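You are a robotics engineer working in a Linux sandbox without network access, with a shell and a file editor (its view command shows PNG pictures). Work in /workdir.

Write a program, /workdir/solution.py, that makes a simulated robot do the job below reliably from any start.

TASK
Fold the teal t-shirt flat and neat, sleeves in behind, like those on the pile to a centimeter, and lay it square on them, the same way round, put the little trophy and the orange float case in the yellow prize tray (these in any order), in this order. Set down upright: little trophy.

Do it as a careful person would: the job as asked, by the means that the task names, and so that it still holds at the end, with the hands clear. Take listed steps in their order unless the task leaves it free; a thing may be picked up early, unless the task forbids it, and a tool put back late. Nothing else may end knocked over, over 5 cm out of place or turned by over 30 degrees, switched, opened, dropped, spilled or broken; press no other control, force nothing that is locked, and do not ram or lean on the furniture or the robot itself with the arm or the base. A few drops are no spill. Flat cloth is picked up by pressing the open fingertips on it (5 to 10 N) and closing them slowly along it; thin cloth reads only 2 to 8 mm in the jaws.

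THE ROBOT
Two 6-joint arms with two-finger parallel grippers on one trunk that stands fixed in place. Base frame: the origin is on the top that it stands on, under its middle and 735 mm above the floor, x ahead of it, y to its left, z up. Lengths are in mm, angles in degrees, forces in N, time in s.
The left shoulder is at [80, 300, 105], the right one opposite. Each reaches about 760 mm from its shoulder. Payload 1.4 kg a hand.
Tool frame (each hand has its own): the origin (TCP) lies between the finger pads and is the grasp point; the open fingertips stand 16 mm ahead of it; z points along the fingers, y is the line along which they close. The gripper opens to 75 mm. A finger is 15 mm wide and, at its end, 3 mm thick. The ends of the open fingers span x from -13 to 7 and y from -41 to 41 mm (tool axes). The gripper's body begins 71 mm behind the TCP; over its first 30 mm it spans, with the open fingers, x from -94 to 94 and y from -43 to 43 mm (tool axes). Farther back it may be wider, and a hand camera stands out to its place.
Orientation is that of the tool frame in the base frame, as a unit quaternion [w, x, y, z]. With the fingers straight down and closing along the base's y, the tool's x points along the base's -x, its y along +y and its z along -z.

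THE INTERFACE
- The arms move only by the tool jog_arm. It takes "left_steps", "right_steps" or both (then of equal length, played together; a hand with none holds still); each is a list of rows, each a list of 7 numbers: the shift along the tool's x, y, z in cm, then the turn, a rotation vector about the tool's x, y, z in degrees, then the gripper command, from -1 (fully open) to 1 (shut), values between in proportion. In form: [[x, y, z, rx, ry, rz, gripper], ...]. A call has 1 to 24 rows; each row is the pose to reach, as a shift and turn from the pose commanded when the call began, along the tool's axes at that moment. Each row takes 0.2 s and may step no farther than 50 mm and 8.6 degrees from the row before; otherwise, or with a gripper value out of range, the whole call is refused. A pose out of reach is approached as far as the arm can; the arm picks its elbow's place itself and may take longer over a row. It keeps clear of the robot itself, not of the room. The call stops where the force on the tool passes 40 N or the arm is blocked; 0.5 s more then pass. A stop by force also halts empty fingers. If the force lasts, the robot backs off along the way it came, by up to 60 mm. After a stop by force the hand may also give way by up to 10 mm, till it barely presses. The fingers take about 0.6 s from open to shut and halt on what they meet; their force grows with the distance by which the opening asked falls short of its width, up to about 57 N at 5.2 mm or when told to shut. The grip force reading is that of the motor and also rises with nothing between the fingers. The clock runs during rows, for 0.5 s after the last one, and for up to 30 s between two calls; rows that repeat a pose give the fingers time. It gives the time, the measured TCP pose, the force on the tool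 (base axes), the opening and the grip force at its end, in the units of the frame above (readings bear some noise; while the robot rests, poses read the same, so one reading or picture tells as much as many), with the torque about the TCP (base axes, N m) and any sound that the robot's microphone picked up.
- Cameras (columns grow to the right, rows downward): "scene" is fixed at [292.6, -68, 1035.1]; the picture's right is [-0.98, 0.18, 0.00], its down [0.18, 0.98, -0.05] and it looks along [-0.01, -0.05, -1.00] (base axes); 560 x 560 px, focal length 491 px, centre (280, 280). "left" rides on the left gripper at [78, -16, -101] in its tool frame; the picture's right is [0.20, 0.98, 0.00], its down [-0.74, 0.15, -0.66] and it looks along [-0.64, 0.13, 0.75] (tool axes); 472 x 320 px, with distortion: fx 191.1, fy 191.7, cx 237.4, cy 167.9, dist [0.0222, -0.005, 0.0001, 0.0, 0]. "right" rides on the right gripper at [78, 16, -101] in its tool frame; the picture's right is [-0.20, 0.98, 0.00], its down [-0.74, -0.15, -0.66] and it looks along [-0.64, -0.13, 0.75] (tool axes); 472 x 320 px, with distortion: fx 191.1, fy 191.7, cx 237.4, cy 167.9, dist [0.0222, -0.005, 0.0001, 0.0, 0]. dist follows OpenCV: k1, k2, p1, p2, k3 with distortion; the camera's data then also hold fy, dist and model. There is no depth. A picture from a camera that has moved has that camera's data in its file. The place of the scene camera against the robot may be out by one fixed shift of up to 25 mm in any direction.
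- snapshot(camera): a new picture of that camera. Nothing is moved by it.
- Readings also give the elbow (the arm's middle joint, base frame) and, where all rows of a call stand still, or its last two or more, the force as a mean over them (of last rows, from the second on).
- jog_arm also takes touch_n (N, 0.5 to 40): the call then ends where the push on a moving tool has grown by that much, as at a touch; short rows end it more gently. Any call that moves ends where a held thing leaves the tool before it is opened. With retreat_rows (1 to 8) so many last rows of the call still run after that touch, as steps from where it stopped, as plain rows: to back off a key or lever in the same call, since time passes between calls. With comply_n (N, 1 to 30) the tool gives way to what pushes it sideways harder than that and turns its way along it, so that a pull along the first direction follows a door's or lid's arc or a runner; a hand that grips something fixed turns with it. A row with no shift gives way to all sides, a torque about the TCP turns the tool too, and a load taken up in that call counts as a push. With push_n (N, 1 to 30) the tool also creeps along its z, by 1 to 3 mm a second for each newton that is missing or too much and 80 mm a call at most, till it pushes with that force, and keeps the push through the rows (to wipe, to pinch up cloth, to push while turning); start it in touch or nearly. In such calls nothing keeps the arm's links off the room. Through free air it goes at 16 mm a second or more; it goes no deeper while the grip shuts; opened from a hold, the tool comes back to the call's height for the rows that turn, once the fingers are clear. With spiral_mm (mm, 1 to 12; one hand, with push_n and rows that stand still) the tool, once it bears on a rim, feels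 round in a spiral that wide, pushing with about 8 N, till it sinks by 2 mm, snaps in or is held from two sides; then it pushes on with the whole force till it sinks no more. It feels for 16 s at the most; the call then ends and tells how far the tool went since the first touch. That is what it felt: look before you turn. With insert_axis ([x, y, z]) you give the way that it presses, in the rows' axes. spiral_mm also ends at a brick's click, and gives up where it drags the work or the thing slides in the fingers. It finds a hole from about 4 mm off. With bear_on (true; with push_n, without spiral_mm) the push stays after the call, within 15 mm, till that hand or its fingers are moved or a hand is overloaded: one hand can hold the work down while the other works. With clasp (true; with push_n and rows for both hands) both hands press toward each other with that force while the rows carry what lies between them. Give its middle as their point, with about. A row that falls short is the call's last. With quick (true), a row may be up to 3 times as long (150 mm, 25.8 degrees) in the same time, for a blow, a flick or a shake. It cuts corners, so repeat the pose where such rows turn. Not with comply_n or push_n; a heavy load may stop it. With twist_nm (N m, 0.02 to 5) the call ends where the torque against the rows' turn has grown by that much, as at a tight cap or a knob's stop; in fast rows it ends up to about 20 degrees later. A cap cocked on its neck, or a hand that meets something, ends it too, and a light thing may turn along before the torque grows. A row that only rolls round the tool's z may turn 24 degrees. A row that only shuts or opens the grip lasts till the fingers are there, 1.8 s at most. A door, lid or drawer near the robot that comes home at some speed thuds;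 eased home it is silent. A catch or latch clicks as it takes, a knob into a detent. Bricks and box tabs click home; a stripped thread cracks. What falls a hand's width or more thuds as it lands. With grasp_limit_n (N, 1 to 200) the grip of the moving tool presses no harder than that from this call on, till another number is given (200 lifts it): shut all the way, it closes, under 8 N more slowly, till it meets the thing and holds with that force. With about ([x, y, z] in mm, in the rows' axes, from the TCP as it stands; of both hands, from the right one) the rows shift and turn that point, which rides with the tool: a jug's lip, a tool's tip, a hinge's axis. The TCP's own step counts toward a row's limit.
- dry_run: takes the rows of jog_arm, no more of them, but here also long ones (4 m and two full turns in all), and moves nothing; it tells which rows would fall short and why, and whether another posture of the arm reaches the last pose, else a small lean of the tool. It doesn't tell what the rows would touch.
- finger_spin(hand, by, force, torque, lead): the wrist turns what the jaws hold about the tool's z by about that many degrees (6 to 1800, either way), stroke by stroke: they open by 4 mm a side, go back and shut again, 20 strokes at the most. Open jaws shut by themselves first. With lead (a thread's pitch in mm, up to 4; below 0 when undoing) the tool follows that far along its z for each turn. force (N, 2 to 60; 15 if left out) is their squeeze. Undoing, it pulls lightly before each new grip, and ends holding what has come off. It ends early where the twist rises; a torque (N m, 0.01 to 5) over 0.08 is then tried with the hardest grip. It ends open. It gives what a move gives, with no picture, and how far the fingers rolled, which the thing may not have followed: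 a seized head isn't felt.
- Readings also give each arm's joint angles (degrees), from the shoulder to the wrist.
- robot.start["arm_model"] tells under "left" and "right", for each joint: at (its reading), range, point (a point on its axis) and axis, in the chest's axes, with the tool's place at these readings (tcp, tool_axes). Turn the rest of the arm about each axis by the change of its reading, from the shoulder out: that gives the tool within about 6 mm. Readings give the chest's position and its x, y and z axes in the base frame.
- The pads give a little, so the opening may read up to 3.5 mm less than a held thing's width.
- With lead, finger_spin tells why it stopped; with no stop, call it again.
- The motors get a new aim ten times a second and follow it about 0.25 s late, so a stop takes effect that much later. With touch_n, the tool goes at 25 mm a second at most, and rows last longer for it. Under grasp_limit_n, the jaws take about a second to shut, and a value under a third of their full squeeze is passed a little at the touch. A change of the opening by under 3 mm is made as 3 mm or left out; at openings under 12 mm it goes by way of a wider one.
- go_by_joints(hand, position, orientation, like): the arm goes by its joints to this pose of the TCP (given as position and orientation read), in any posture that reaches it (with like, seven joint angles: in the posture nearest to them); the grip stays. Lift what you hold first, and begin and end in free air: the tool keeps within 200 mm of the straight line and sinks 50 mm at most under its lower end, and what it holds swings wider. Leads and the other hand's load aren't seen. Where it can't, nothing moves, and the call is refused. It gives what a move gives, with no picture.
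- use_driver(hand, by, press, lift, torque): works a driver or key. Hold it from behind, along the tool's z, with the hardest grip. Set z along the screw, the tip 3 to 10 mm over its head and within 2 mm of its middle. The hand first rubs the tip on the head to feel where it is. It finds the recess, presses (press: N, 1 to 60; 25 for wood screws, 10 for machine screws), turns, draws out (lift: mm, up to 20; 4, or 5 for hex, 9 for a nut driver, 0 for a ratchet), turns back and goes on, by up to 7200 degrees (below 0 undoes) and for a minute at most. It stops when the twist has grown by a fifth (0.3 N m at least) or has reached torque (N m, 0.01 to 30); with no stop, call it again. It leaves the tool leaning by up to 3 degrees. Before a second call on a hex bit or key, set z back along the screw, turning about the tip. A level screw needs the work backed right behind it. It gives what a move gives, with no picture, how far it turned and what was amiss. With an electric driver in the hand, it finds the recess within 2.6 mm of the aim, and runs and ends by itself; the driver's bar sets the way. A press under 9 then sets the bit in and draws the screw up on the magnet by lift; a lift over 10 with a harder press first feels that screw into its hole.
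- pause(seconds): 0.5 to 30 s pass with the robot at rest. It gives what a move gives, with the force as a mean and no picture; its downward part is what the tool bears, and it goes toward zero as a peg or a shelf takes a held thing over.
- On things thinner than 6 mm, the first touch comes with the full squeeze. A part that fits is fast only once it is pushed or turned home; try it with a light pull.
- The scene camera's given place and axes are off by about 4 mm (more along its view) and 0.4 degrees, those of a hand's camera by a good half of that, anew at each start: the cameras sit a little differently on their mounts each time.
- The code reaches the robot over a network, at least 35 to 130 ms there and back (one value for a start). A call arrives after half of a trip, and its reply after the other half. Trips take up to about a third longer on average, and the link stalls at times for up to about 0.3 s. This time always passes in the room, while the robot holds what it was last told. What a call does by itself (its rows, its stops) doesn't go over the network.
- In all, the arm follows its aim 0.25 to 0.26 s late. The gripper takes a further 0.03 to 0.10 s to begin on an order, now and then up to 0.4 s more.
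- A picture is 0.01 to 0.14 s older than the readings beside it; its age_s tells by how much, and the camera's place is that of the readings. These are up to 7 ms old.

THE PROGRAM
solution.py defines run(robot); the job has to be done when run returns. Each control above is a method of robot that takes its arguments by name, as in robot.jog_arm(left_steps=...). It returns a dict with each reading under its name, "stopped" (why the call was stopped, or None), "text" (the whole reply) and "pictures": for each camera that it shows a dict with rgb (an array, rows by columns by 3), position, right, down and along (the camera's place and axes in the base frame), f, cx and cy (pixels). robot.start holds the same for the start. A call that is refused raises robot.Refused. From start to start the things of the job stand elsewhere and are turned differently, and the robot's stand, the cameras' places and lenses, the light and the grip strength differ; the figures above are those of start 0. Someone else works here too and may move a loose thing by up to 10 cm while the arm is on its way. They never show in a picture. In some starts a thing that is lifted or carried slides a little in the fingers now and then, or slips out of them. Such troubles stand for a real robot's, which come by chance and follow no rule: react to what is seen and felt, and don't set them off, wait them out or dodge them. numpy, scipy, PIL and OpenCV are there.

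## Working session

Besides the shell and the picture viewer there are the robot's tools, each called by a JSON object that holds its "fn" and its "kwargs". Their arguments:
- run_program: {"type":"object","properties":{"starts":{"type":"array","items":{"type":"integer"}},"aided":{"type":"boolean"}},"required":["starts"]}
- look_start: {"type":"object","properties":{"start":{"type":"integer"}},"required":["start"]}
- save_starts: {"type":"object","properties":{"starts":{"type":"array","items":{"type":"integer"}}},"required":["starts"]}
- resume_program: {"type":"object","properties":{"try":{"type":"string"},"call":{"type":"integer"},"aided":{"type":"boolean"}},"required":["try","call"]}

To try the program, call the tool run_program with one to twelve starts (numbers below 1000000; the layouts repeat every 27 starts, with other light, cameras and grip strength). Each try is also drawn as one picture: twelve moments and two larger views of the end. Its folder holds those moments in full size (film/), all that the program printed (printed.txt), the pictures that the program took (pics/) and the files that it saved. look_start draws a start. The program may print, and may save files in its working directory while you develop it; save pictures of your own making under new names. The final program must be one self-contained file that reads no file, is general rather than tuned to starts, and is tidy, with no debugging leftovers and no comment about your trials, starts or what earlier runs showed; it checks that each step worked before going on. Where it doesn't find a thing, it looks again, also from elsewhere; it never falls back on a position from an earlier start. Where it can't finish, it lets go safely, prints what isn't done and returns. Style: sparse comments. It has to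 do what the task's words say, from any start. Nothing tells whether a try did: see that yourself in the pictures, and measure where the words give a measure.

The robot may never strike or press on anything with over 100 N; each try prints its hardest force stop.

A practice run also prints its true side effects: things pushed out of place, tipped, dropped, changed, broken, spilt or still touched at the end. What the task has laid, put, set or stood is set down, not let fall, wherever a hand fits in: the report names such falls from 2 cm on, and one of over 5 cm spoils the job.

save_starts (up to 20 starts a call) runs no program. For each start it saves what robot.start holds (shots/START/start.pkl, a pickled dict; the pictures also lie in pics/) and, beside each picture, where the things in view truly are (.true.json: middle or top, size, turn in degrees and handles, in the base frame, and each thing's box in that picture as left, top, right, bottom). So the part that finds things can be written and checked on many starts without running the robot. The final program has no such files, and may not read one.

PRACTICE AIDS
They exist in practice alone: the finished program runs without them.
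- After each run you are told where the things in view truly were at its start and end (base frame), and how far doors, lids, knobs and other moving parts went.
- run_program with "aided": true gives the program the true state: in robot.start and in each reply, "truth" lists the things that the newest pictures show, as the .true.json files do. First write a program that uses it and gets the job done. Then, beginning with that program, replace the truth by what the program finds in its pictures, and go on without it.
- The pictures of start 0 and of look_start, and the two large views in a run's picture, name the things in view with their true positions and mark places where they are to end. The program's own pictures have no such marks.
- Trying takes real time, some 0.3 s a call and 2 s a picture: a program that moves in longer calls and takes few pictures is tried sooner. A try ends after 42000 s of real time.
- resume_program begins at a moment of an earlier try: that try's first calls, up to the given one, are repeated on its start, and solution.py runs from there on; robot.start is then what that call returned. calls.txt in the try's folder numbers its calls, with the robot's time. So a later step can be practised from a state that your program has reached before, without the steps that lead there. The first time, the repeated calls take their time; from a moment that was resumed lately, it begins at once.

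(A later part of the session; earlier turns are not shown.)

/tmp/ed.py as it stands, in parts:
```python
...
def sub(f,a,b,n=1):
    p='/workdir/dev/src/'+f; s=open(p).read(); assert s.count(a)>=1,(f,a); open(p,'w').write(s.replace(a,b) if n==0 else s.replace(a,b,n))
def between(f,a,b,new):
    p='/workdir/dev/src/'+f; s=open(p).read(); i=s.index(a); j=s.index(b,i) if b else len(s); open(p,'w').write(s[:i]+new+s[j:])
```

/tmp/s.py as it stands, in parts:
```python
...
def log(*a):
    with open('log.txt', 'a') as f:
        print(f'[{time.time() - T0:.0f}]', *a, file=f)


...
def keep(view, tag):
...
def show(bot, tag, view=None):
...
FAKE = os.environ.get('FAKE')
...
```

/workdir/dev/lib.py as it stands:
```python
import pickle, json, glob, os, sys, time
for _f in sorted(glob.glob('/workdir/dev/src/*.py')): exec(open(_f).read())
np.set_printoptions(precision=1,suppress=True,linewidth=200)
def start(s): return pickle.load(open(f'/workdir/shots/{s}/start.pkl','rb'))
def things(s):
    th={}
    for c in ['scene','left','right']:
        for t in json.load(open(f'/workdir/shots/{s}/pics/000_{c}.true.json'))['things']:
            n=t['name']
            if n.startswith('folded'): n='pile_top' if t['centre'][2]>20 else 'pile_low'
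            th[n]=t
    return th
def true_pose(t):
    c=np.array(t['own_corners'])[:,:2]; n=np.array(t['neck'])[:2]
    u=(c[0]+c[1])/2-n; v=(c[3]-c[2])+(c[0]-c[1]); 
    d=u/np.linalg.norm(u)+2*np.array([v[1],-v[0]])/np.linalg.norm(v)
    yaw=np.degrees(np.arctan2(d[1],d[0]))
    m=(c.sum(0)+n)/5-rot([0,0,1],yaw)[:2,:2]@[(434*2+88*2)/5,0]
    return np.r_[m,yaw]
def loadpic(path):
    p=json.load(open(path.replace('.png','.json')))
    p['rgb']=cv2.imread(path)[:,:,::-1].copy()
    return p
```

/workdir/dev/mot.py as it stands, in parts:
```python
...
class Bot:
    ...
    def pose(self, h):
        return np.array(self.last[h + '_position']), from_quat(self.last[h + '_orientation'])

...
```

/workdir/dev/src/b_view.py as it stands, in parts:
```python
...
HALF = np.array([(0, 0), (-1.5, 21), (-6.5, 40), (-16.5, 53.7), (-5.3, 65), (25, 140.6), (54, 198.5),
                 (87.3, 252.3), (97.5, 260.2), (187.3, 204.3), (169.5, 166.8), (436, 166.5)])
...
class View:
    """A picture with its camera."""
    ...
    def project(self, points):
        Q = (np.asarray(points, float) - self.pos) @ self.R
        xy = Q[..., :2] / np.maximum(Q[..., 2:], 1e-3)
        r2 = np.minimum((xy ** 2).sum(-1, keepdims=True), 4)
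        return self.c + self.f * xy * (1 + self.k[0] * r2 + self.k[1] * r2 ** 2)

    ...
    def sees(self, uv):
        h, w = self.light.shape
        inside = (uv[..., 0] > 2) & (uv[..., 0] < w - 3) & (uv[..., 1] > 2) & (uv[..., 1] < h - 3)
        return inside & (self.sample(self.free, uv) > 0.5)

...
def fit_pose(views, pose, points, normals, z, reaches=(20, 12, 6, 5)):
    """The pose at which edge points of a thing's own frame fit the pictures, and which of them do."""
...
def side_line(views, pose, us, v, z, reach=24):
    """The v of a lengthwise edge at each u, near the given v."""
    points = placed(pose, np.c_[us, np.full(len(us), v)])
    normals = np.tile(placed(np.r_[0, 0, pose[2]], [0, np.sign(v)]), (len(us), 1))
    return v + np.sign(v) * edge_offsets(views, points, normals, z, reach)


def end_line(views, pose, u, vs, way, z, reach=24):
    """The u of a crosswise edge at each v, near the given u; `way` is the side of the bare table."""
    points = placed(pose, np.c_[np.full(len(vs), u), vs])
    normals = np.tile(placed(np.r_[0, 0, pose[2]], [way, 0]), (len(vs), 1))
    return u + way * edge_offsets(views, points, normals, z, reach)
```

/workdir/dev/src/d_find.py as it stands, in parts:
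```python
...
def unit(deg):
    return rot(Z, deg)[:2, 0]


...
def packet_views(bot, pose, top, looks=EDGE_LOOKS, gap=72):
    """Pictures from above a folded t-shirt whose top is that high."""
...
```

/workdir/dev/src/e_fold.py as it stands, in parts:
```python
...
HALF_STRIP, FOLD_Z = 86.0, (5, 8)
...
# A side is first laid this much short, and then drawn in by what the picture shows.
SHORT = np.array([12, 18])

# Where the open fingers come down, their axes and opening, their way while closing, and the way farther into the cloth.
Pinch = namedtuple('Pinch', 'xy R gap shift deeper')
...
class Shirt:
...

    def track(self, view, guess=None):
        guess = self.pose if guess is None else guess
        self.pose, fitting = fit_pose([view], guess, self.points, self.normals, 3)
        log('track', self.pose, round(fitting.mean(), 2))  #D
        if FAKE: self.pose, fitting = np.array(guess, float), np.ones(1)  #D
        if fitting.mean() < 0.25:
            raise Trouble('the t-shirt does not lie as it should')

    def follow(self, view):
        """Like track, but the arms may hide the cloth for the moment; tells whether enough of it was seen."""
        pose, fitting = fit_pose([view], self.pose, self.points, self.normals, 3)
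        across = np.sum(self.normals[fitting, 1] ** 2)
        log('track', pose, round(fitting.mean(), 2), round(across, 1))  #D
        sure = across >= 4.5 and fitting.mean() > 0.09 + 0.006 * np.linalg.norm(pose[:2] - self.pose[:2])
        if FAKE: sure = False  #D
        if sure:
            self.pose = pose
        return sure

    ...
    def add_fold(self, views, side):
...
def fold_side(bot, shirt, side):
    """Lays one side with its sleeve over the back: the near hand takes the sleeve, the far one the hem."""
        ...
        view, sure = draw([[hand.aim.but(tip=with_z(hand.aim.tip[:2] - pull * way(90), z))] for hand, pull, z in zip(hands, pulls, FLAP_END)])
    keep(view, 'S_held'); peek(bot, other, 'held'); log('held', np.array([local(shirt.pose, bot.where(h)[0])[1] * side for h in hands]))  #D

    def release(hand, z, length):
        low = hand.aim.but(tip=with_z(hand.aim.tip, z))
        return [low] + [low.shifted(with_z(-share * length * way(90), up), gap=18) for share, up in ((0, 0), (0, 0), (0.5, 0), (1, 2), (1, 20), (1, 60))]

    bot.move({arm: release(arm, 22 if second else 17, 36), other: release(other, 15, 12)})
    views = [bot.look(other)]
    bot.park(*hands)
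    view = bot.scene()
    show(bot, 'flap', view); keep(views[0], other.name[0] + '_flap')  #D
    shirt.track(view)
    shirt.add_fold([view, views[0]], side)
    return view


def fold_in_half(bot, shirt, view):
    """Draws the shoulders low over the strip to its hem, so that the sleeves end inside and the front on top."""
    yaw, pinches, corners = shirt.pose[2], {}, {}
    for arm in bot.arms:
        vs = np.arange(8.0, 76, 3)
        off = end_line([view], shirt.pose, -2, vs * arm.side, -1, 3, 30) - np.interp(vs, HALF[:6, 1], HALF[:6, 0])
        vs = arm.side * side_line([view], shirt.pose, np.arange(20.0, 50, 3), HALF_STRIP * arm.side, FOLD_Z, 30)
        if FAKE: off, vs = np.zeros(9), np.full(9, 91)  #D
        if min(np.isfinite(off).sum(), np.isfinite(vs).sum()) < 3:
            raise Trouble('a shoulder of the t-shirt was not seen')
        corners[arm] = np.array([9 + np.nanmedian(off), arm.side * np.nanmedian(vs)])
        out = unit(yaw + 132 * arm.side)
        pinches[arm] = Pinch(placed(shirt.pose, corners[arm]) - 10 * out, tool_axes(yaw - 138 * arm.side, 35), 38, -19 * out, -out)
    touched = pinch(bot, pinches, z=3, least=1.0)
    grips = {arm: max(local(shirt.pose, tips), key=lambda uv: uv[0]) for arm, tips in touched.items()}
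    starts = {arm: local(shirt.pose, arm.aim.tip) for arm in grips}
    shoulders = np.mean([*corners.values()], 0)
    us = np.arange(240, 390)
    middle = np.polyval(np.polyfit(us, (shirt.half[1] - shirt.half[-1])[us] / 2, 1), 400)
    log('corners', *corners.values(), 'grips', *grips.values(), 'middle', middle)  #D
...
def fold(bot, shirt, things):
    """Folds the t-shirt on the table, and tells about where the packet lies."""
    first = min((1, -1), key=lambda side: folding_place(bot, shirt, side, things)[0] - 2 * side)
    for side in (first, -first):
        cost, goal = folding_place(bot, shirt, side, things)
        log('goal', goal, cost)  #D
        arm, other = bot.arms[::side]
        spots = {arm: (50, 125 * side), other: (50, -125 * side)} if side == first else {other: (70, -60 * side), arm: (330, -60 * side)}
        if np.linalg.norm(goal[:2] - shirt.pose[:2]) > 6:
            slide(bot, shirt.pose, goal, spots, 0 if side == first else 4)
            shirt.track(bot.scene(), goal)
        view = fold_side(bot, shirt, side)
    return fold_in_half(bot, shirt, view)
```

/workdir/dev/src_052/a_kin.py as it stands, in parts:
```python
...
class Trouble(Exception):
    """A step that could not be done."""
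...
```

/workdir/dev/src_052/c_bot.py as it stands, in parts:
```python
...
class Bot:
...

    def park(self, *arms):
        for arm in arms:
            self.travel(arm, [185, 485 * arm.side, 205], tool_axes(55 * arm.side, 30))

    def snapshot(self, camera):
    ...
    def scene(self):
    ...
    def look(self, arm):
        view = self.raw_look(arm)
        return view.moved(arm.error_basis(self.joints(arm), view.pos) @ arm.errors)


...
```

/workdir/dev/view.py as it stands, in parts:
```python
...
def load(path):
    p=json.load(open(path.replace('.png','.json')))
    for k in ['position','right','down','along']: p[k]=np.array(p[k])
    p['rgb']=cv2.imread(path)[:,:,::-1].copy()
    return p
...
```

View /workdir/dev/o.png

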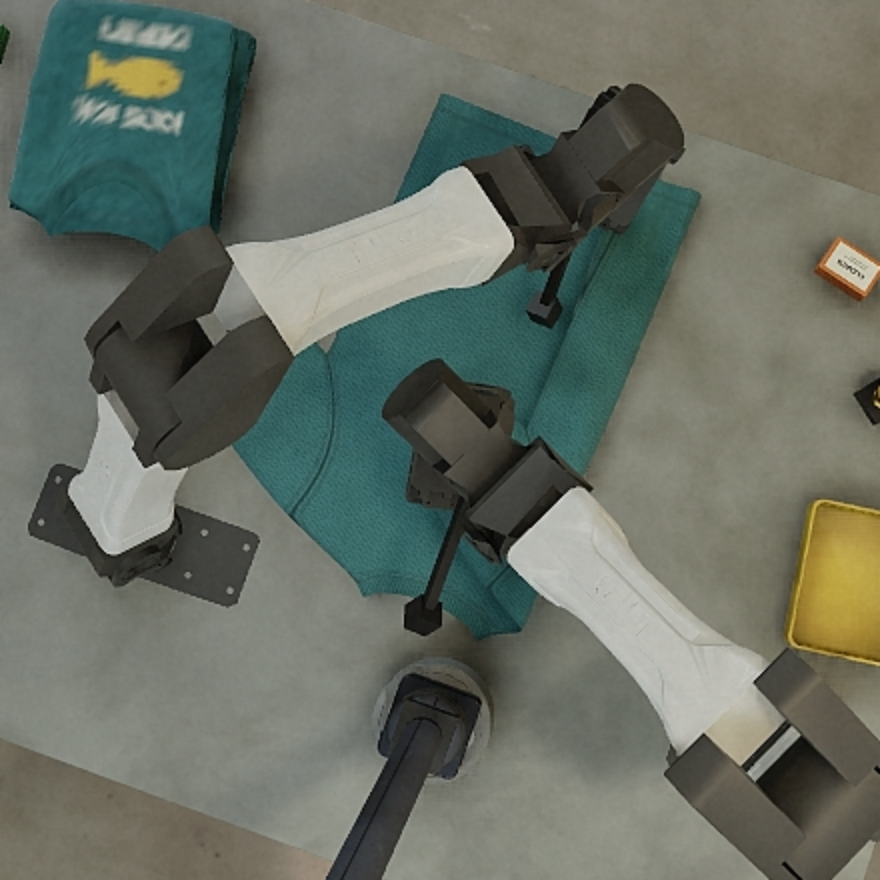

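```bash
cd /workdir; cat > /tmp/cov.py <<'E'
import sys,glob,pickle,os
import numpy as np
src=open('/workdir/dev/src/a_kin.py').read()+open('/workdir/dev/src/b_view.py').read()
exec(src)
rows=[]
for d in glob.glob('/workdir/shots/*/start.pkl'):
    s=int(d.split('/')[-2]); st=pickle.load(open(d,'rb'))
    v=View(st['pictures']['scene'])
    ys=np.arange(-700,700,5.)
    r=[]
    for x in (80,300,520):
        ok=v.sees(v.project(np.c_[ys*0+x,ys,ys*0]))
        r+= [ys[ok].min(),ys[ok].max()] if ok.any() else [0,0]
    rows.append((s%27,s,r,np.round(v.pos)))
for r in sorted(rows,key=lambda r:min(r[2][1],r[2][3],r[2][5]))[:14]: print(r)
print()
for r in sorted(rows,key=lambda r:-max(r[2][0],r[2][2],r[2][4]))[:6]: print(r)
print(len(rows))
E
python3 /tmp/cov.py | sed 's/np.float64//g'; N=4 python3 dev/ol.py 055 54 56 58 63 66 73 74 75 76 80; python3 dev/f2.py 055; grep -h -E 'CORN (beyond|size)|REDO' runs/055_*/log.txt
```

```text
(16, 16, [(-700.0), (215.0), (-700.0), (230.0), (-525.0), (-5.0)], array([481.,  39., 998.]))
(3, 30, [(-700.0), (210.0), (-700.0), (205.0), (-700.0), (0.0)], array([ 410., -102., 1073.]))
(25, 25, [(-700.0), (280.0), (-700.0), (215.0), (-665.0), (35.0)], array([486., 106., 989.]))
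(12, 12, [(-700.0), (215.0), (-700.0), (345.0), (-700.0), (100.0)], array([ 468., -116., 1073.]))
(24, 24, [(-700.0), (285.0), (-700.0), (385.0), (-640.0), (110.0)], array([580.,  84., 949.]))
(5, 5, [(-700.0), (290.0), (-700.0), (390.0), (-640.0), (125.0)], array([ 438.,  -78., 1059.]))
(11, 11, [(-665.0), (195.0), (-700.0), (160.0), (-700.0), (125.0)], array([360., 181., 961.]))
(13, 13, [(-615.0), (130.0), (-700.0), (400.0), (-700.0), (370.0)], array([ 192.,   -9., 1065.]))
(11, 38, [(-650.0), (175.0), (-670.0), (150.0), (-695.0), (130.0)], array([346., 184., 960.]))
(23, 23, [(-700.0), (160.0), (-700.0), (145.0), (-700.0), (135.0)], array([308., 224., 963.]))
(2, 2, [(-700.0), (280.0), (-700.0), (310.0), (-700.0), (145.0)], array([527., 165., 951.]))
(10, 10, [(-700.0), (300.0), (-700.0), (420.0), (-610.0), (160.0)], array([ 721.,  213., 1250.]))
(2, 29, [(-700.0), (285.0), (-700.0), (395.0), (-675.0), (170.0)], array([534.,  83., 968.]))
(1, 28, [(-515.0), (170.0), (-700.0), (385.0), (-685.0), (530.0)], array([ 221., -332., 1069.]))

(4, 4, [(-375.0), (275.0), (-535.0), (695.0), (-605.0), (585.0)], array([ 161., -417.,  971.]))
(21, 21, [(-435.0), (380.0), (-430.0), (420.0), (-425.0), (465.0)], array([115., -27., 973.]))
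(9, 9, [(-440.0), (345.0), (-460.0), (390.0), (-485.0), (430.0)], array([ 12., -52., 976.]))
(6, 33, [(-450.0), (215.0), (-665.0), (485.0), (-600.0), (405.0)], array([ 213., -300., 1073.]))
(10, 37, [(-455.0), (180.0), (-670.0), (475.0), (-700.0), (360.0)], array([178.,  53., 980.]))
(8, 8, [(-460.0), (575.0), (-535.0), (500.0), (-610.0), (425.0)], array([ 334., -275., 1090.]))
40
 54 L   96/  99 R  -94/ -96 W  189 F  114 C -115 len  229 | yawL  -1.9 yawR  -2.1 yawF  -0.7 | before [ -10. -269.] 1.0 gap 6.7 centre [12. -2.] top 77.0
 56 L   94/  97 R -100/-104 W  194 F  112 C -115 len  227 | yawL  -2.0 yawR  -1.2 yawF  -0.8 | before [  -5. -269.] -1.2 gap 7.0 centre [12. -5.] top 77.0
 58 L  100/ 106 R  -89/ -92 W  189 F  117 C -109 len  226 | yawL   1.1 yawR   0.6 yawF   3.3 | before [  -1. -269.] 0.6 gap 6.8 centre [18. -2.] top 85.0
 63 L   95/  99 R  -90/ -93 W  185 F  121 C -113 len  234 | yawL   3.3 yawR   2.8 yawF   6.6 | before [  -6. -269.] 1.6 gap 7.3 centre [18. -5.] top 81.0
 66 L   92/ 102 R  -94/ -97 W  186 F  114 C -115 len  229 | yawL   2.5 yawR  -1.4 yawF   1.7 | before [   2. -270.] -1.4 gap 6.8 centre [13. -3.] top 78.0
 73 L   80/ 106 R -107/-110 W  188 F  114 C -109 len  224 | yawL  -1.1 yawR  -1.6 yawF  -0.3 | before [  -7. -278.] -0.4 gap 6.5 centre [ 13. -12.] top 77.0
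 74 L   97/ 105 R  -90/ -96 W  186 F  118 C -111 len  229 | yawL   6.6 yawR   6.2 yawF   9.1 | before [  -8. -272.] -0.2 gap 7.6 centre [21.  2.] top 86.0
 75 L   99/ 102 R -102/-105 W  201 F  113 C -112 len  225 | yawL  -2.9 yawR   0.1 yawF  -1.2 | before [  -7. -274.] -0.5 gap 6.4 centre [15. -6.] top 80.0
 76 L   99/ 103 R  -91/ -96 W  190 F  114 C -111 len  225 | yawL   0.8 yawR   4.3 yawF   5.0 | before [  -4. -268.] 1.2 gap 7.0 centre [14. -0.] top 83.0
 80 L   90/  93 R  -96/-101 W  187 F  110 C -116 len  226 | yawL  -1.5 yawR  -1.6 yawF   0.3 | before [  -6. -278.] 0.3 gap 6.6 centre [12. -6.] top 76.0
055_start54 s-1 e 40 ov   6 sl  9,-10, 0.3 top 19 | s 1 e 32 ov  16 sl  6, -8, 0.1 top 28 W [172. 176. 179. 176.] pk 33.0
055_start56 s 1 e 40 ov   2 sl  5, -9, 0.1 top 23 | s-1 e 32 ov nan sl 11,-12, 2.1 top 26 W [179. 182. 179. 172.] pk 34.0
055_start58 s-1 e 40 ov   8 sl  8,-11, 0.3 top 19 | s 1 e 30 ov  -1 sl  4,-11, 1.8 top 24 W [181. 177. 171. 167.] pk 43.0
055_start63 s-1 e 40 ov   4 sl 12,-11, 0.2 top 24 | s 1 e 30 ov   5 sl  4, -7, 0.5 top 24 W [175. 178. 176. 167.] pk 33.0
055_start65 s 1 e 40 ov   5 sl  3, -6,-0.3 top 20 | s-1 e 31 ov nan sl 12,-18, 2.2 top 22 W [177. 177. 178. 173.] pk 
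055_start66 s 1 e 39 ov   3 sl  6,-10, 0.5 top 22 | s-1 e 30 ov  13 sl 27,-28, 8.0 top 25 W [172. 177. 180. 181.] pk 37.0
055_start73 s-1 e 40 ov   0 sl 13,-16, 2.1 top 20 | s 1 e 31 ov nan sl  4,-10, 1.7 top 26 W [177. 176. 173. 173.] pk 33.0
055_start74 s-1 e 40 ov   5 sl  8, -9, 0.0 top 23 | s 1 e 31 ov  -0 sl 12,-20, 4.9 top 26 W [177. 178. 176. 169.] pk 35.0
055_start75 s-1 e 40 ov   6 sl 12,-14, 1.4 top 18 | s 1 e 32 ov  -5 sl  6,-13, 2.8 top 28 W [181. 174. 175. 172.] pk 42.0
055_start76 s 1 e 41 ov   0 sl  7,-12, 1.3 top 22 | s-1 e 32 ov  -5 sl 11,-15, 2.5 top 33 W [179. 164. 171. 171.] pk 41.0
055_start80 s-1 e 40 ov   8 sl  7,-12, 0.5 top 19 | s 1 e 31 ov   9 sl  2,-10, 2.1 top 28 W [171. 179. 179. 176.] pk 34.0
[3362] CORN size [232.4 187.3]
[4075] CORN beyond [0.8 0.1 1.1 3. ]
[3269] CORN size [229.7 189.3]
[3922] CORN beyond [ 3.2  3.6 -0.2  3. ]
[3084] CORN size [230.2 184.3]
[3830] CORN beyond [ 3.  -0.2  2.2 -5.1]
[3074] CORN size [230.6 181.7]
[3769] CORN beyond [-0.9  0.4  2.2 -3.2]
[3119] CORN size [230.4 187. ]
[3831] CORN beyond [-0.1 -0.9 -0.7  4.9]
[3282] CORN size [227.3 183. ]
[4146] CORN beyond [-8.8  6.8 -2.6 -3.3]
[3445] CORN size [229.5 181.7]
[4098] CORN beyond [ 1.1  1.1  2.9 -5.8]
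[3035] CORN size [228.  188.9]
[3759] CORN beyond [6.8 6.3 1.  0.2]
[3082] CORN size [225.7 185.1]
[3759] CORN beyond [ 3.4  2.3 -0.3 -4.6]
[3016] CORN size [230.9 182.6]
[3567] CORN beyond [-0.9 -0.8 -1.8  3.7]
```

View /workdir/dev/o.png

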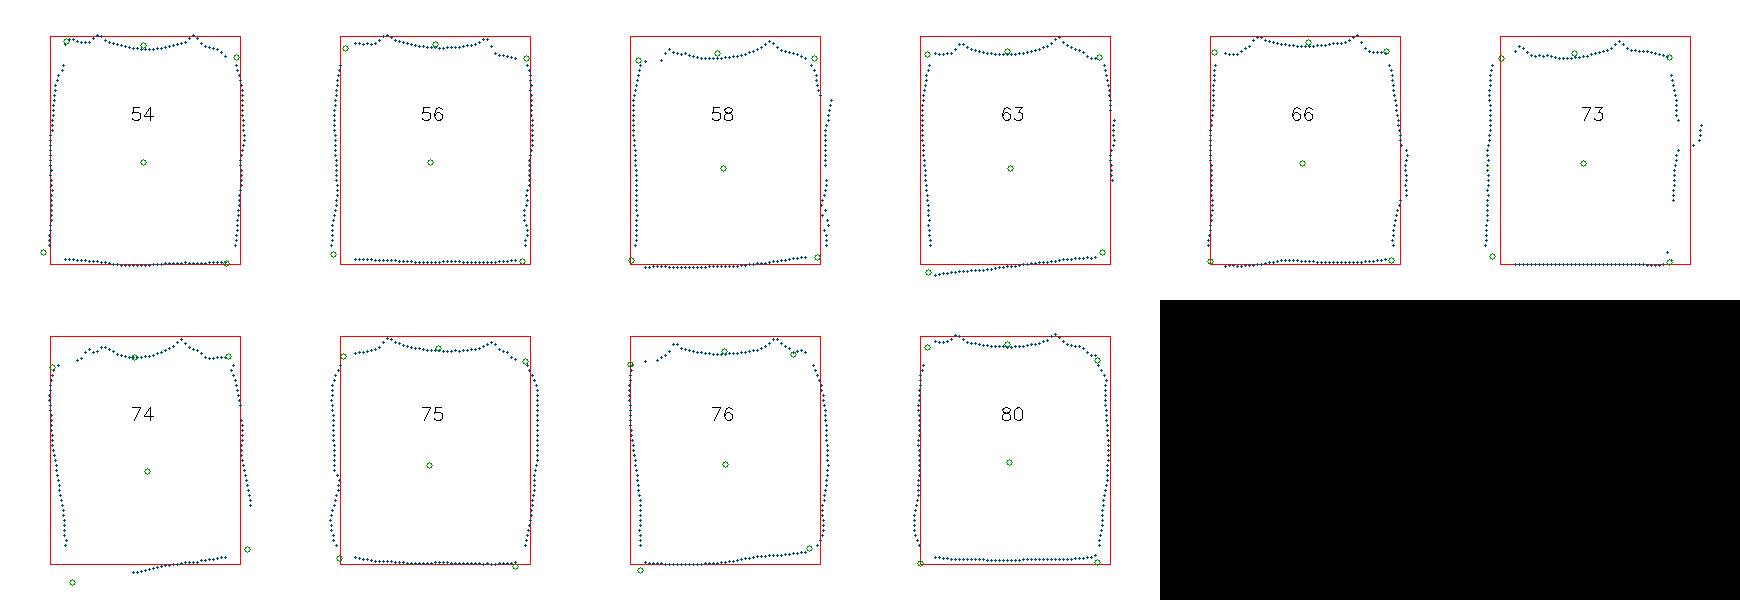

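```bash
cd /workdir; for f in runs/05[2-5]_*/log.txt; do echo -n "$(echo $f | cut -d/ -f2): "; grep -E '^\[[0-9]+\] track \[[^]]*\] [0-9.]+$' $f | awk '{printf "%s ", $NF}'; echo; done | paste - - - | column -t | cut -c1-200; cat /tmp/ed.py; cat dev/build.py; cat dev/fake.py | head -60
```

```text
import re
def sub(f,a,b,n=1):
    p='/workdir/dev/src/'+f; s=open(p).read(); assert s.count(a)>=1,(f,a); open(p,'w').write(s.replace(a,b) if n==0 else s.replace(a,b,n))
def between(f,a,b,new):
    p='/workdir/dev/src/'+f; s=open(p).read(); i=s.index(a); j=s.index(b,i) if b else len(s); open(p,'w').write(s[:i]+new+s[j:])
import os, sys, pickle, glob, re
# build.py final | build.py [experiment.py] start:variant ...
src=''.join(open(f).read() for f in sorted(glob.glob('/workdir/dev/src/*.py')))
args=sys.argv[1:]
if args==['final']:
    src=''.join(l for l in src.splitlines(True) if not l.rstrip().endswith('#D'))
    src=re.sub(r'\n{4,}','\n\n\n',src)
else:
    exp=open(args.pop(0)).read() if args and args[0].endswith('.py') else ''
    table={}
    for a in args:
        s,v=a.split(':',1)
        st=pickle.load(open(f'/workdir/shots/{s}/start.pkl','rb'))
        k=round(float(st['pictures']['scene']['f']),1); assert k not in table
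        table[k]=v
    src+=open('/workdir/dev/dbg.py').read()+f'\nVAR={table}\nBUILT={max(int(d[:3]) for d in os.listdir("/workdir/runs"))}\n'+exp
compile(src,'solution.py','exec')
open('/workdir/solution.py','w').write(src)
# runs solution.py against a kinematic stand-in (pictures are rendered teal outlines) to catch plain bugs
import sys,os; exec(open('/workdir/dev/lib.py').read())
os.environ['FAKE']='1'
_t=open('/workdir/dev/t8.py').read(); exec(_t[_t.index('def segs'):_t.index("if __name__")])
class Refused(Exception): pass
class Fake:
    Refused=Refused
    def __init__(s,n):
        s.start=start(n); s.th=things(n); s.pose=true_pose(s.th['teal t-shirt']); s.r=dict(s.start); s.arm={h:Arm(s.start,h) for h in('left','right')}
        s.cmd={h:(np.array(s.r[h+'_position']),from_quat(s.r[h+'_orientation'])) for h in s.arm}; s.c0=dict(s.cmd); s.r['stopped']=None; s.r['text']=''; s.calls=0
    def set(s,h,p,R,g=None):
        s.cmd[h]=(p,R); p=p.copy(); p[2]=max(p[2],-R[2,2]*16)
        q,ok=s.arm[h].inverse(p,R,np.array(s.r[h+'_joint angles'])[Arm.JOINTS])
        if not ok: q,ok=s.arm[h].inverse(p,R)
        if not ok: print('FAKE: unreachable',h,p)
        a=np.zeros(7); a[Arm.JOINTS]=q; s.r=dict(s.r); s.r.update({h+'_position':p.tolist(),h+'_orientation':to_quat(R),h+'_joint angles':a.tolist()})
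        if g is not None: s.r[h+'_finger_gap']=max(3.5,37.5*(1-g))
    def go_by_joints(s,hand,position,orientation,like=None):
        s.calls+=1; s.r['t']+=1.2; s.set(hand,np.array(position),from_quat(orientation)); return s.r
    def jog_arm(s,**kw):
        s.calls+=1
        for h in s.arm:
            rows=kw.get(h+'_steps')
            if not rows: continue
            assert 1<=len(rows)<=24; p0,R0=s.cmd[h]; pp,Rp=p0,R0; k=3 if kw.get('quick') else 1
            for r in rows:
                p,R=p0+R0@np.array(r[:3])*10,R0@turn(np.array(r[3:6]))
                if np.linalg.norm(p-pp)>50*k or np.linalg.norm(turn_vector(R@Rp.T))>8.6*k: raise Refused(f'step {np.linalg.norm(p-pp)} {np.linalg.norm(turn_vector(R@Rp.T))}')
                pp,Rp=p,R; s.set(h,p,R,r[6])
            s.r['t']+=.2*len(rows)+.5
        s.clash(); return s.r
    def clash(s):
        q={h:np.array(s.r[h+'_joint angles'])[Arm.JOINTS] for h in s.arm}
        n=near(s.arm['left'],q['left'],s.arm['right'],q['right'],1)[0]
        if n[0]<112: print('FAKE near',s.calls,n,np.round(s.cmd['left'][0]),np.round(s.cmd['right'][0]))
    def dry_run(s,**kw): return dict(text='every row is in reach')
    def pause(s,seconds): return s.r
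    def snapshot(s,camera):
        pic=dict(s.start['pictures'][camera])
        if camera!='scene':
            p0,R0=s.c0[camera]; p,R=np.array(s.r[camera+'_position']),from_quat(s.r[camera+'_orientation']); Q=R@R0.T
            pic['position']=p+Q@(np.array(pic['position'])-p0)
            for k in('right','down','along'): pic[k]=Q@np.array(pic[k])
            v=View(pic); h,w=v.light.shape; uv=np.stack(np.meshgrid(np.arange(w),np.arange(h)),-1)
            g=local(s.pose,v.ground(uv,2)).astype(np.float32)
            m=np.full((1200,1200,3),150,np.uint8); cv2.fillPoly(m,[np.round((OUTLINE+600)*16).astype(np.int32)],(50,130,135),cv2.LINE_AA,4)
            pic['rgb']=cv2.remap(m,g[...,0]+600,g[...,1]+600,cv2.INTER_LINEAR,borderMode=cv2.BORDER_REPLICATE)
        return dict(pictures={camera:pic},truth=list(s.th.values()))
if __name__=='__main__':
    for n in sys.argv[1:]:
        os.makedirs('/tmp/fake',exist_ok=True); os.chdir('/tmp/fake'); os.system('rm -rf log.txt v')
        g={}; exec(open('/workdir/solution.py').read(),g); f=Fake(int(n)); g['run'](f)
        print(n,'calls',f.calls,'t',round(f.r['t'])); os.system("grep -v ' t=\\|pic \\|centre' log.txt | cut -c1-150")bash: column: command not found
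```

```bash
cd /workdir; for f in runs/05[2-5]_*/log.txt; do echo -n "$(echo $f | cut -d/ -f2 | sed 's/_start/:/'): "; grep -E '^\[[0-9]+\] track \[[^]]*\] [0-9.]+$' $f | awk '{printf "%s ", $NF}'; echo; done | paste - - - - | cut -c1-200
```

```text
052:0: 0.94 1.0 0.98 0.7 	052:11: 0.9 0.85 0.76 0.64 	052:12: 0.97 0.97 0.88 0.82 	052:14: 0.9 0.96 0.84 0.84 
052:16: 0.76 0.89 0.72 0.59 	052:19: 0.66 0.39 0.62 0.84 	052:20: 0.88 0.99 0.84 0.78 	052:22: 1.0 0.94 0.65 0.79 
052:24: 0.99 0.99 0.99 0.86 	052:6: 1.0 0.87 0.77 0.83 	052:7: 0.99 0.84 0.79 0.83 	052:9: 0.86 1.0 0.83 0.59 
053:12: 0.99 0.99 	054:28: 0.99 0.91 0.74 0.85 	054:29: 0.82 0.86 0.75 0.82 	054:30: 0.88 0.83 0.69 0.61 
054:31: 0.87 0.94 0.82 0.82 	054:32: 0.95 0.96 0.85 0.98 	054:35: 0.97 0.99 0.83 0.96 	054:36: 0.94 1.0 0.98 0.81 
054:37: 1.0 0.99 0.84 0.99 	054:39: 0.94 0.82 0.63 0.83 	054:40: 1.0 0.98 0.8 0.85 	054:42: 0.71 0.98 0.67 0.69 
054:44: 1.0 0.99 0.85 0.6 	055:54: 0.99 1.0 0.95 0.83 	055:56: 0.8 0.99 0.93 0.83 	055:58: 0.8 0.77 0.99 0.78 
055:63: 0.99 0.97 0.69 0.88 	055:65: 0.85 0.98 0.69 0.35 	055:66: 1.0 0.92 0.86 0.98 	055:71: 1.0 
055:73: 0.87 0.84 0.77 0.74 	055:74: 0.94 0.95 0.89 0.86 	055:75: 1.0 1.0 0.81 0.88 	055:76: 0.87 0.99 0.85 0.81 
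055:80: 0.98 0.99 0.75 0.9 			
```

```bash
cd /workdir; python3 - <<'E'
exec(open('/tmp/ed.py').read())
between('e_fold.py','    def track(self, view, guess=None):','    def follow(self, view):','''    def track(self, bot, guess=None):
        """Finds the pose anew and gives the pictures; a hand looks too where the scene camera sees too little."""
        guess, views = self.pose if guess is None else guess, [bot.scene()]
        if fit_pose(views, guess, self.points, self.normals, 3)[1].mean() < 0.45:
            views += packet_views(bot, guess, 25, STRIP_LOOKS)
        self.pose, fitting = fit_pose(views, guess, self.points, self.normals, 3)
        log('track', self.pose, round(fitting.mean(), 2))  #D
        if FAKE: self.pose, fitting = np.array(guess, float), np.ones(1)  #D
        if fitting.mean() < 0.25:
            raise Trouble('the t-shirt does not lie as it should')
        return views

''')
sub('e_fold.py','''"""Like track, but the arms may hide the cloth for the moment; tells whether enough of it was seen."""''','''"""Follows the cloth while the arms may hide it; tells whether enough of it was seen."""''')
sub('e_fold.py','''SHORT = np.array([12, 18])
''','''SHORT = np.array([12, 18])
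STRIP_LOOKS = (70, 50, -90), (300, 50, -45)
''')
between('e_fold.py','    views = [bot.look(other)]\n','def fold_in_half','''    close = bot.look(other)
    bot.park(*hands)
    views = shirt.track(bot)
    show(bot, 'flap', views[0]); keep(close, other.name[0] + '_flap')  #D
    shirt.add_fold(views + [close], side)
    return views


def shoulder(views, shirt, side):
    """The corner between a shoulder and the fold beside it; None if it isn't seen."""
    vs = np.arange(8.0, 76, 3)
    off = end_line(views, shirt.pose, -2, vs * side, -1, 3, 30) - np.interp(vs, HALF[:6, 1], HALF[:6, 0])
    vs = side_line(views, shirt.pose, np.arange(20.0, 50, 3), HALF_STRIP * side, FOLD_Z, 30)
    if FAKE: off, vs = np.zeros(9), np.full(9, 91 * side)  #D
    if min(np.isfinite(off).sum(), np.isfinite(vs).sum()) < 3:
        return None
    return np.array([9 + np.nanmedian(off), np.nanmedian(vs)])


''')
between('e_fold.py','def fold_in_half','        out = unit(yaw + 132','''def fold_in_half(bot, shirt, views):
    """Draws the shoulders low over the strip to its hem, so that the sleeves end inside and the front on top."""
    if any(shoulder(views, shirt, side) is None for side in (1, -1)):
        views = views + packet_views(bot, shirt.pose, 25, STRIP_LOOKS)
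    yaw, pinches, corners = shirt.pose[2], {}, {arm: shoulder(views, shirt, arm.side) for arm in bot.arms}
    for arm in bot.arms:
        if corners[arm] is None:
            raise Trouble('a shoulder of the t-shirt was not seen')
''')
sub('e_fold.py','shirt.track(bot.scene(), goal)','shirt.track(bot, goal)')
sub('e_fold.py','''        view = fold_side(bot, shirt, side)
    return fold_in_half(bot, shirt, view)''','''        views = fold_side(bot, shirt, side)
    return fold_in_half(bot, shirt, views)''')
sub('c_bot.py','''    def park(self, *arms):
        for arm in arms:
''','''    def park(self, *arms):
        """The hand that is farther ahead goes first, since it swings away from the other."""
        for arm in sorted(arms, key=lambda arm: -arm.aim.tip[0]):
''')
E
grep -l -E 'slipped|left the tool' runs/0[3-5]*/log.txt | while read f; do echo "$f: $(grep -h -o -E '(the [a-z ]+ slipped out|left the tool)' $f | sort | uniq -c | tr '\n' ' ')"; done; grep -n 'let_go(' dev/src/*.py
```

```text
runs/043_start23/log.txt:      10 left the tool 
runs/045_start0/log.txt:       3 left the tool 
runs/046_start20/log.txt:       2 left the tool 
runs/051_start11/log.txt:       6 left the tool 
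runs/055_start66/log.txt:       3 left the tool 
runs/055_start71/log.txt:       1 left the tool 
runs/055_start74/log.txt:       3 left the tool 
dev/src/e_fold.py:92:def let_go(bot, ways, gap):
dev/src/e_fold.py:286:    let_go(bot, {arm: 22 * unit(yaw + 48 * arm.side) for arm in grips}, 22)
dev/src/f_stack.py:123:    let_go(bot, {arm: 25 * unit(pile[2] + 90)}, 24)
```

```bash
cd /workdir; for r in 045_start0 046_start20 051_start11 055_start66 055_start71 055_start74; do echo == $r; grep -h -B1 -A2 -E ' t=.*left the tool' runs/$r/log.txt | grep -v 'stops so far' | cut -c1-250; done; grep -h 'left the tool' runs/055_start66/log.txt | tail -1 | cut -c1-400
```

```text
== 045_start0
[5128] grip little trophy [ 572.5 -217.6    3.6] gap 33.5 tilt 24.000000000000004
[5135]  t=338.4 r aim=[ 572.5 -217.6   43.6] d=[-3.2 -0.1 -7.6] dr=[-0.1  0.8  0.2] F=[-5.3 -0.2 -0.3] gap=28.5 gf=16.4 stopped in row 3 (right hand): the held thing left the tool; the commanded pose is now the measured one
[5135] ['stopped in row 3 (right hand): the held thing left the tool; the commanded pose is now the measured one']
[5135] trouble a move was cut short: stopped in row 3 (right hand): the held thing left the tool; the commanded pose is now the measured one
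== 046_start20
[1960]  t=216.8 l aim=[483.3 255.8   3.5] d=[-1.3  1.4 -2.1] dr=[ 0.2  0.1 -0.1] F=[12.5 -0.5  4.6] gap=47.5 gf=0.2 
[2026]  t=219.7 l aim=[483.3 235.3   0.2] d=[-1.6  4.9  6.5] dr=[-0.1  0.6  0.8] F=[1.9 0.6 1.6] gap=13.2 gf=0.0 stopped in row 9 (left hand): the held thing left the tool; the commanded pose is now the measured one
[2026] ['stopped in row 9 (left hand): the held thing left the tool; the commanded pose is now the measured one']
== 051_start11
[4162] grip little trophy [ 405.7 -268.1    0.5] gap 33.5 tilt 0.0
[4173]  t=254.6 r aim=[ 405.7 -268.1   40.5] d=[-0.9 -0.4 -4.3] dr=[-0.   0.6 -0.2] F=[ 0.8  0.3 -0.4] gap=28.4 gf=15.7 stopped in row 3 (right hand): the held thing left the tool; the commanded pose is now the measured one
[4173] ['stopped in row 3 (right hand): the held thing left the tool; the commanded pose is now the measured one']
[4173] trouble a move was cut short: stopped in row 3 (right hand): the held thing left the tool; the commanded pose is now the measured one
--
[4285]  t=284.4 r aim=[ 403.2 -264.9   40.6] d=[-1.2 -0.6 -4.6] dr=[ 0.1  0.5 -0.4] F=[-7.5  0.1 -3.8] gap=33.5 gf=16.5 
[4304]  t=289.1 r aim=[ 366.1 -350.6   40.6] d=[-2.7  1.8 -2.6] dr=[ 0.1  0.4 -0.2] F=[ 0.2 -0.6  0.6] gap=28.4 gf=16.4 stopped in row 14 (right hand): the held thing left the tool; the commanded pose is now the measured one
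[4304] ['stopped in row 14 (right hand): the held thing left the tool; the commanded pose is now the measured one']
[4304] trouble a move was cut short: stopped in row 14 (right hand): the held thing left the tool; the commanded pose is now the measured one
== 055_start66
[3892]  t=255.5 r aim=[ 510.8 -325.4   48.5] d=[ 2.   0.7 -0.4] dr=[-0.  -0.3 -0.1] F=[-7.6  0.3 -3. ] gap=33.4 gf=15.7 
[3903]  t=259.2 r aim=[ 397.7 -426.9   48.5] d=[29.1 25.2 -2.3] dr=[ -0.    0.5 -13.6] F=[ 0.5  0.5 -0.1] gap=27.9 gf=16.6 stopped in row 11 (right hand): the held thing left the tool; the commanded pose is now the measured one
[3903] ['stopped in row 11 (right hand): the held thing left the tool; the commanded pose is now the measured one']
[3903] trouble a move was cut short: stopped in row 11 (right hand): the held thing left the tool; the commanded pose is now the measured one
== 055_start71
== 055_start74
[4143] grip little trophy [ 463.  -250.2    1.6] gap 33.5 tilt 0.0
[4152]  t=269.6 r aim=[ 463.  -250.2   47.6] d=[-0.2 -1.2 -4. ] dr=[-0.2  0.6 -0.3] F=[ 6.6  0.  -0.2] gap=28.1 gf=15.6 stopped in row 4 (right hand): the held thing left the tool; the commanded pose is now the measured one
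[4152] ['stopped in row 4 (right hand): the held thing left the tool; the commanded pose is now the measured one']
[4152] trouble a move was cut short: stopped in row 4 (right hand): the held thing left the tool; the commanded pose is now the measured one
[3903] trouble a move was cut short: stopped in row 11 (right hand): the held thing left the tool; the commanded pose is now the measured one
```

```bash
cd /workdir; python3 dev/build.py && python3 dev/fake.py 11 2>&1 | tail -12 | cut -c1-160; python3 dev/build.py final; wc solution.py; grep -n -E '\b(log|keep|FAKE|peek|show|state|truth_of|true_pile|corners_log|save_cal)\b' solution.py; python3 -m pyflakes solution.py 2>&1 | head; awk 'length>150' solution.py | wc -l
```

```text
[15] grip orange float case [ 528.  -273.     2.1] gap 3.5 tilt 14.999999999999996
[16] tray [ 419. -530.  146.] -0.35 -0.89 true [ 329. -350.   88.]
[16] set [-3.2  0.6 -4.3] 3.5
[16] search yellow prize tray [ 329.8 -350.7   88. ] 0.89 true [ 329. -350.   88.]
[16] into [ 329. -350.   88.] -1.0
[17] in tray orange float case [28.  48.9] -0.09 true [  83.9 -196.2]
[18] in tray little trophy [-36.   47.6] 0.85 true [ 87.6 -72. ]
[18] search orange float case [ 529.4 -273.    34.5] 0.82 true [ 528. -273. -147.]
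FAKE near 51 (108, 'l4', 'fore') [ 175. -138.   91.] [491. -41.  87.]
FAKE near 83 (106, 'fore', 'l4') [491.  47.  87.] [175. 142.  96.]
Not done, the t-shirt: it was not seen to lie square on the pile
11 calls 202 t 292
 1607 10326 77156 solution.py
170:        """A nearly straight elbow follows badly, so it has to keep some bend."""
293:    log_top = np.log(top + 10)
764:        # Any dark patch looks like the trophy's base, so its cup has to show as well.
1047:        keep = self.points[:, 1] * side < 60
1048:        self.points, self.normals = self.points[keep], self.normals[keep]
1520:    """The tray's new pose if the pictures clearly show that it has been moved, else None."""
python3.13: No module named pyflakes
1
```

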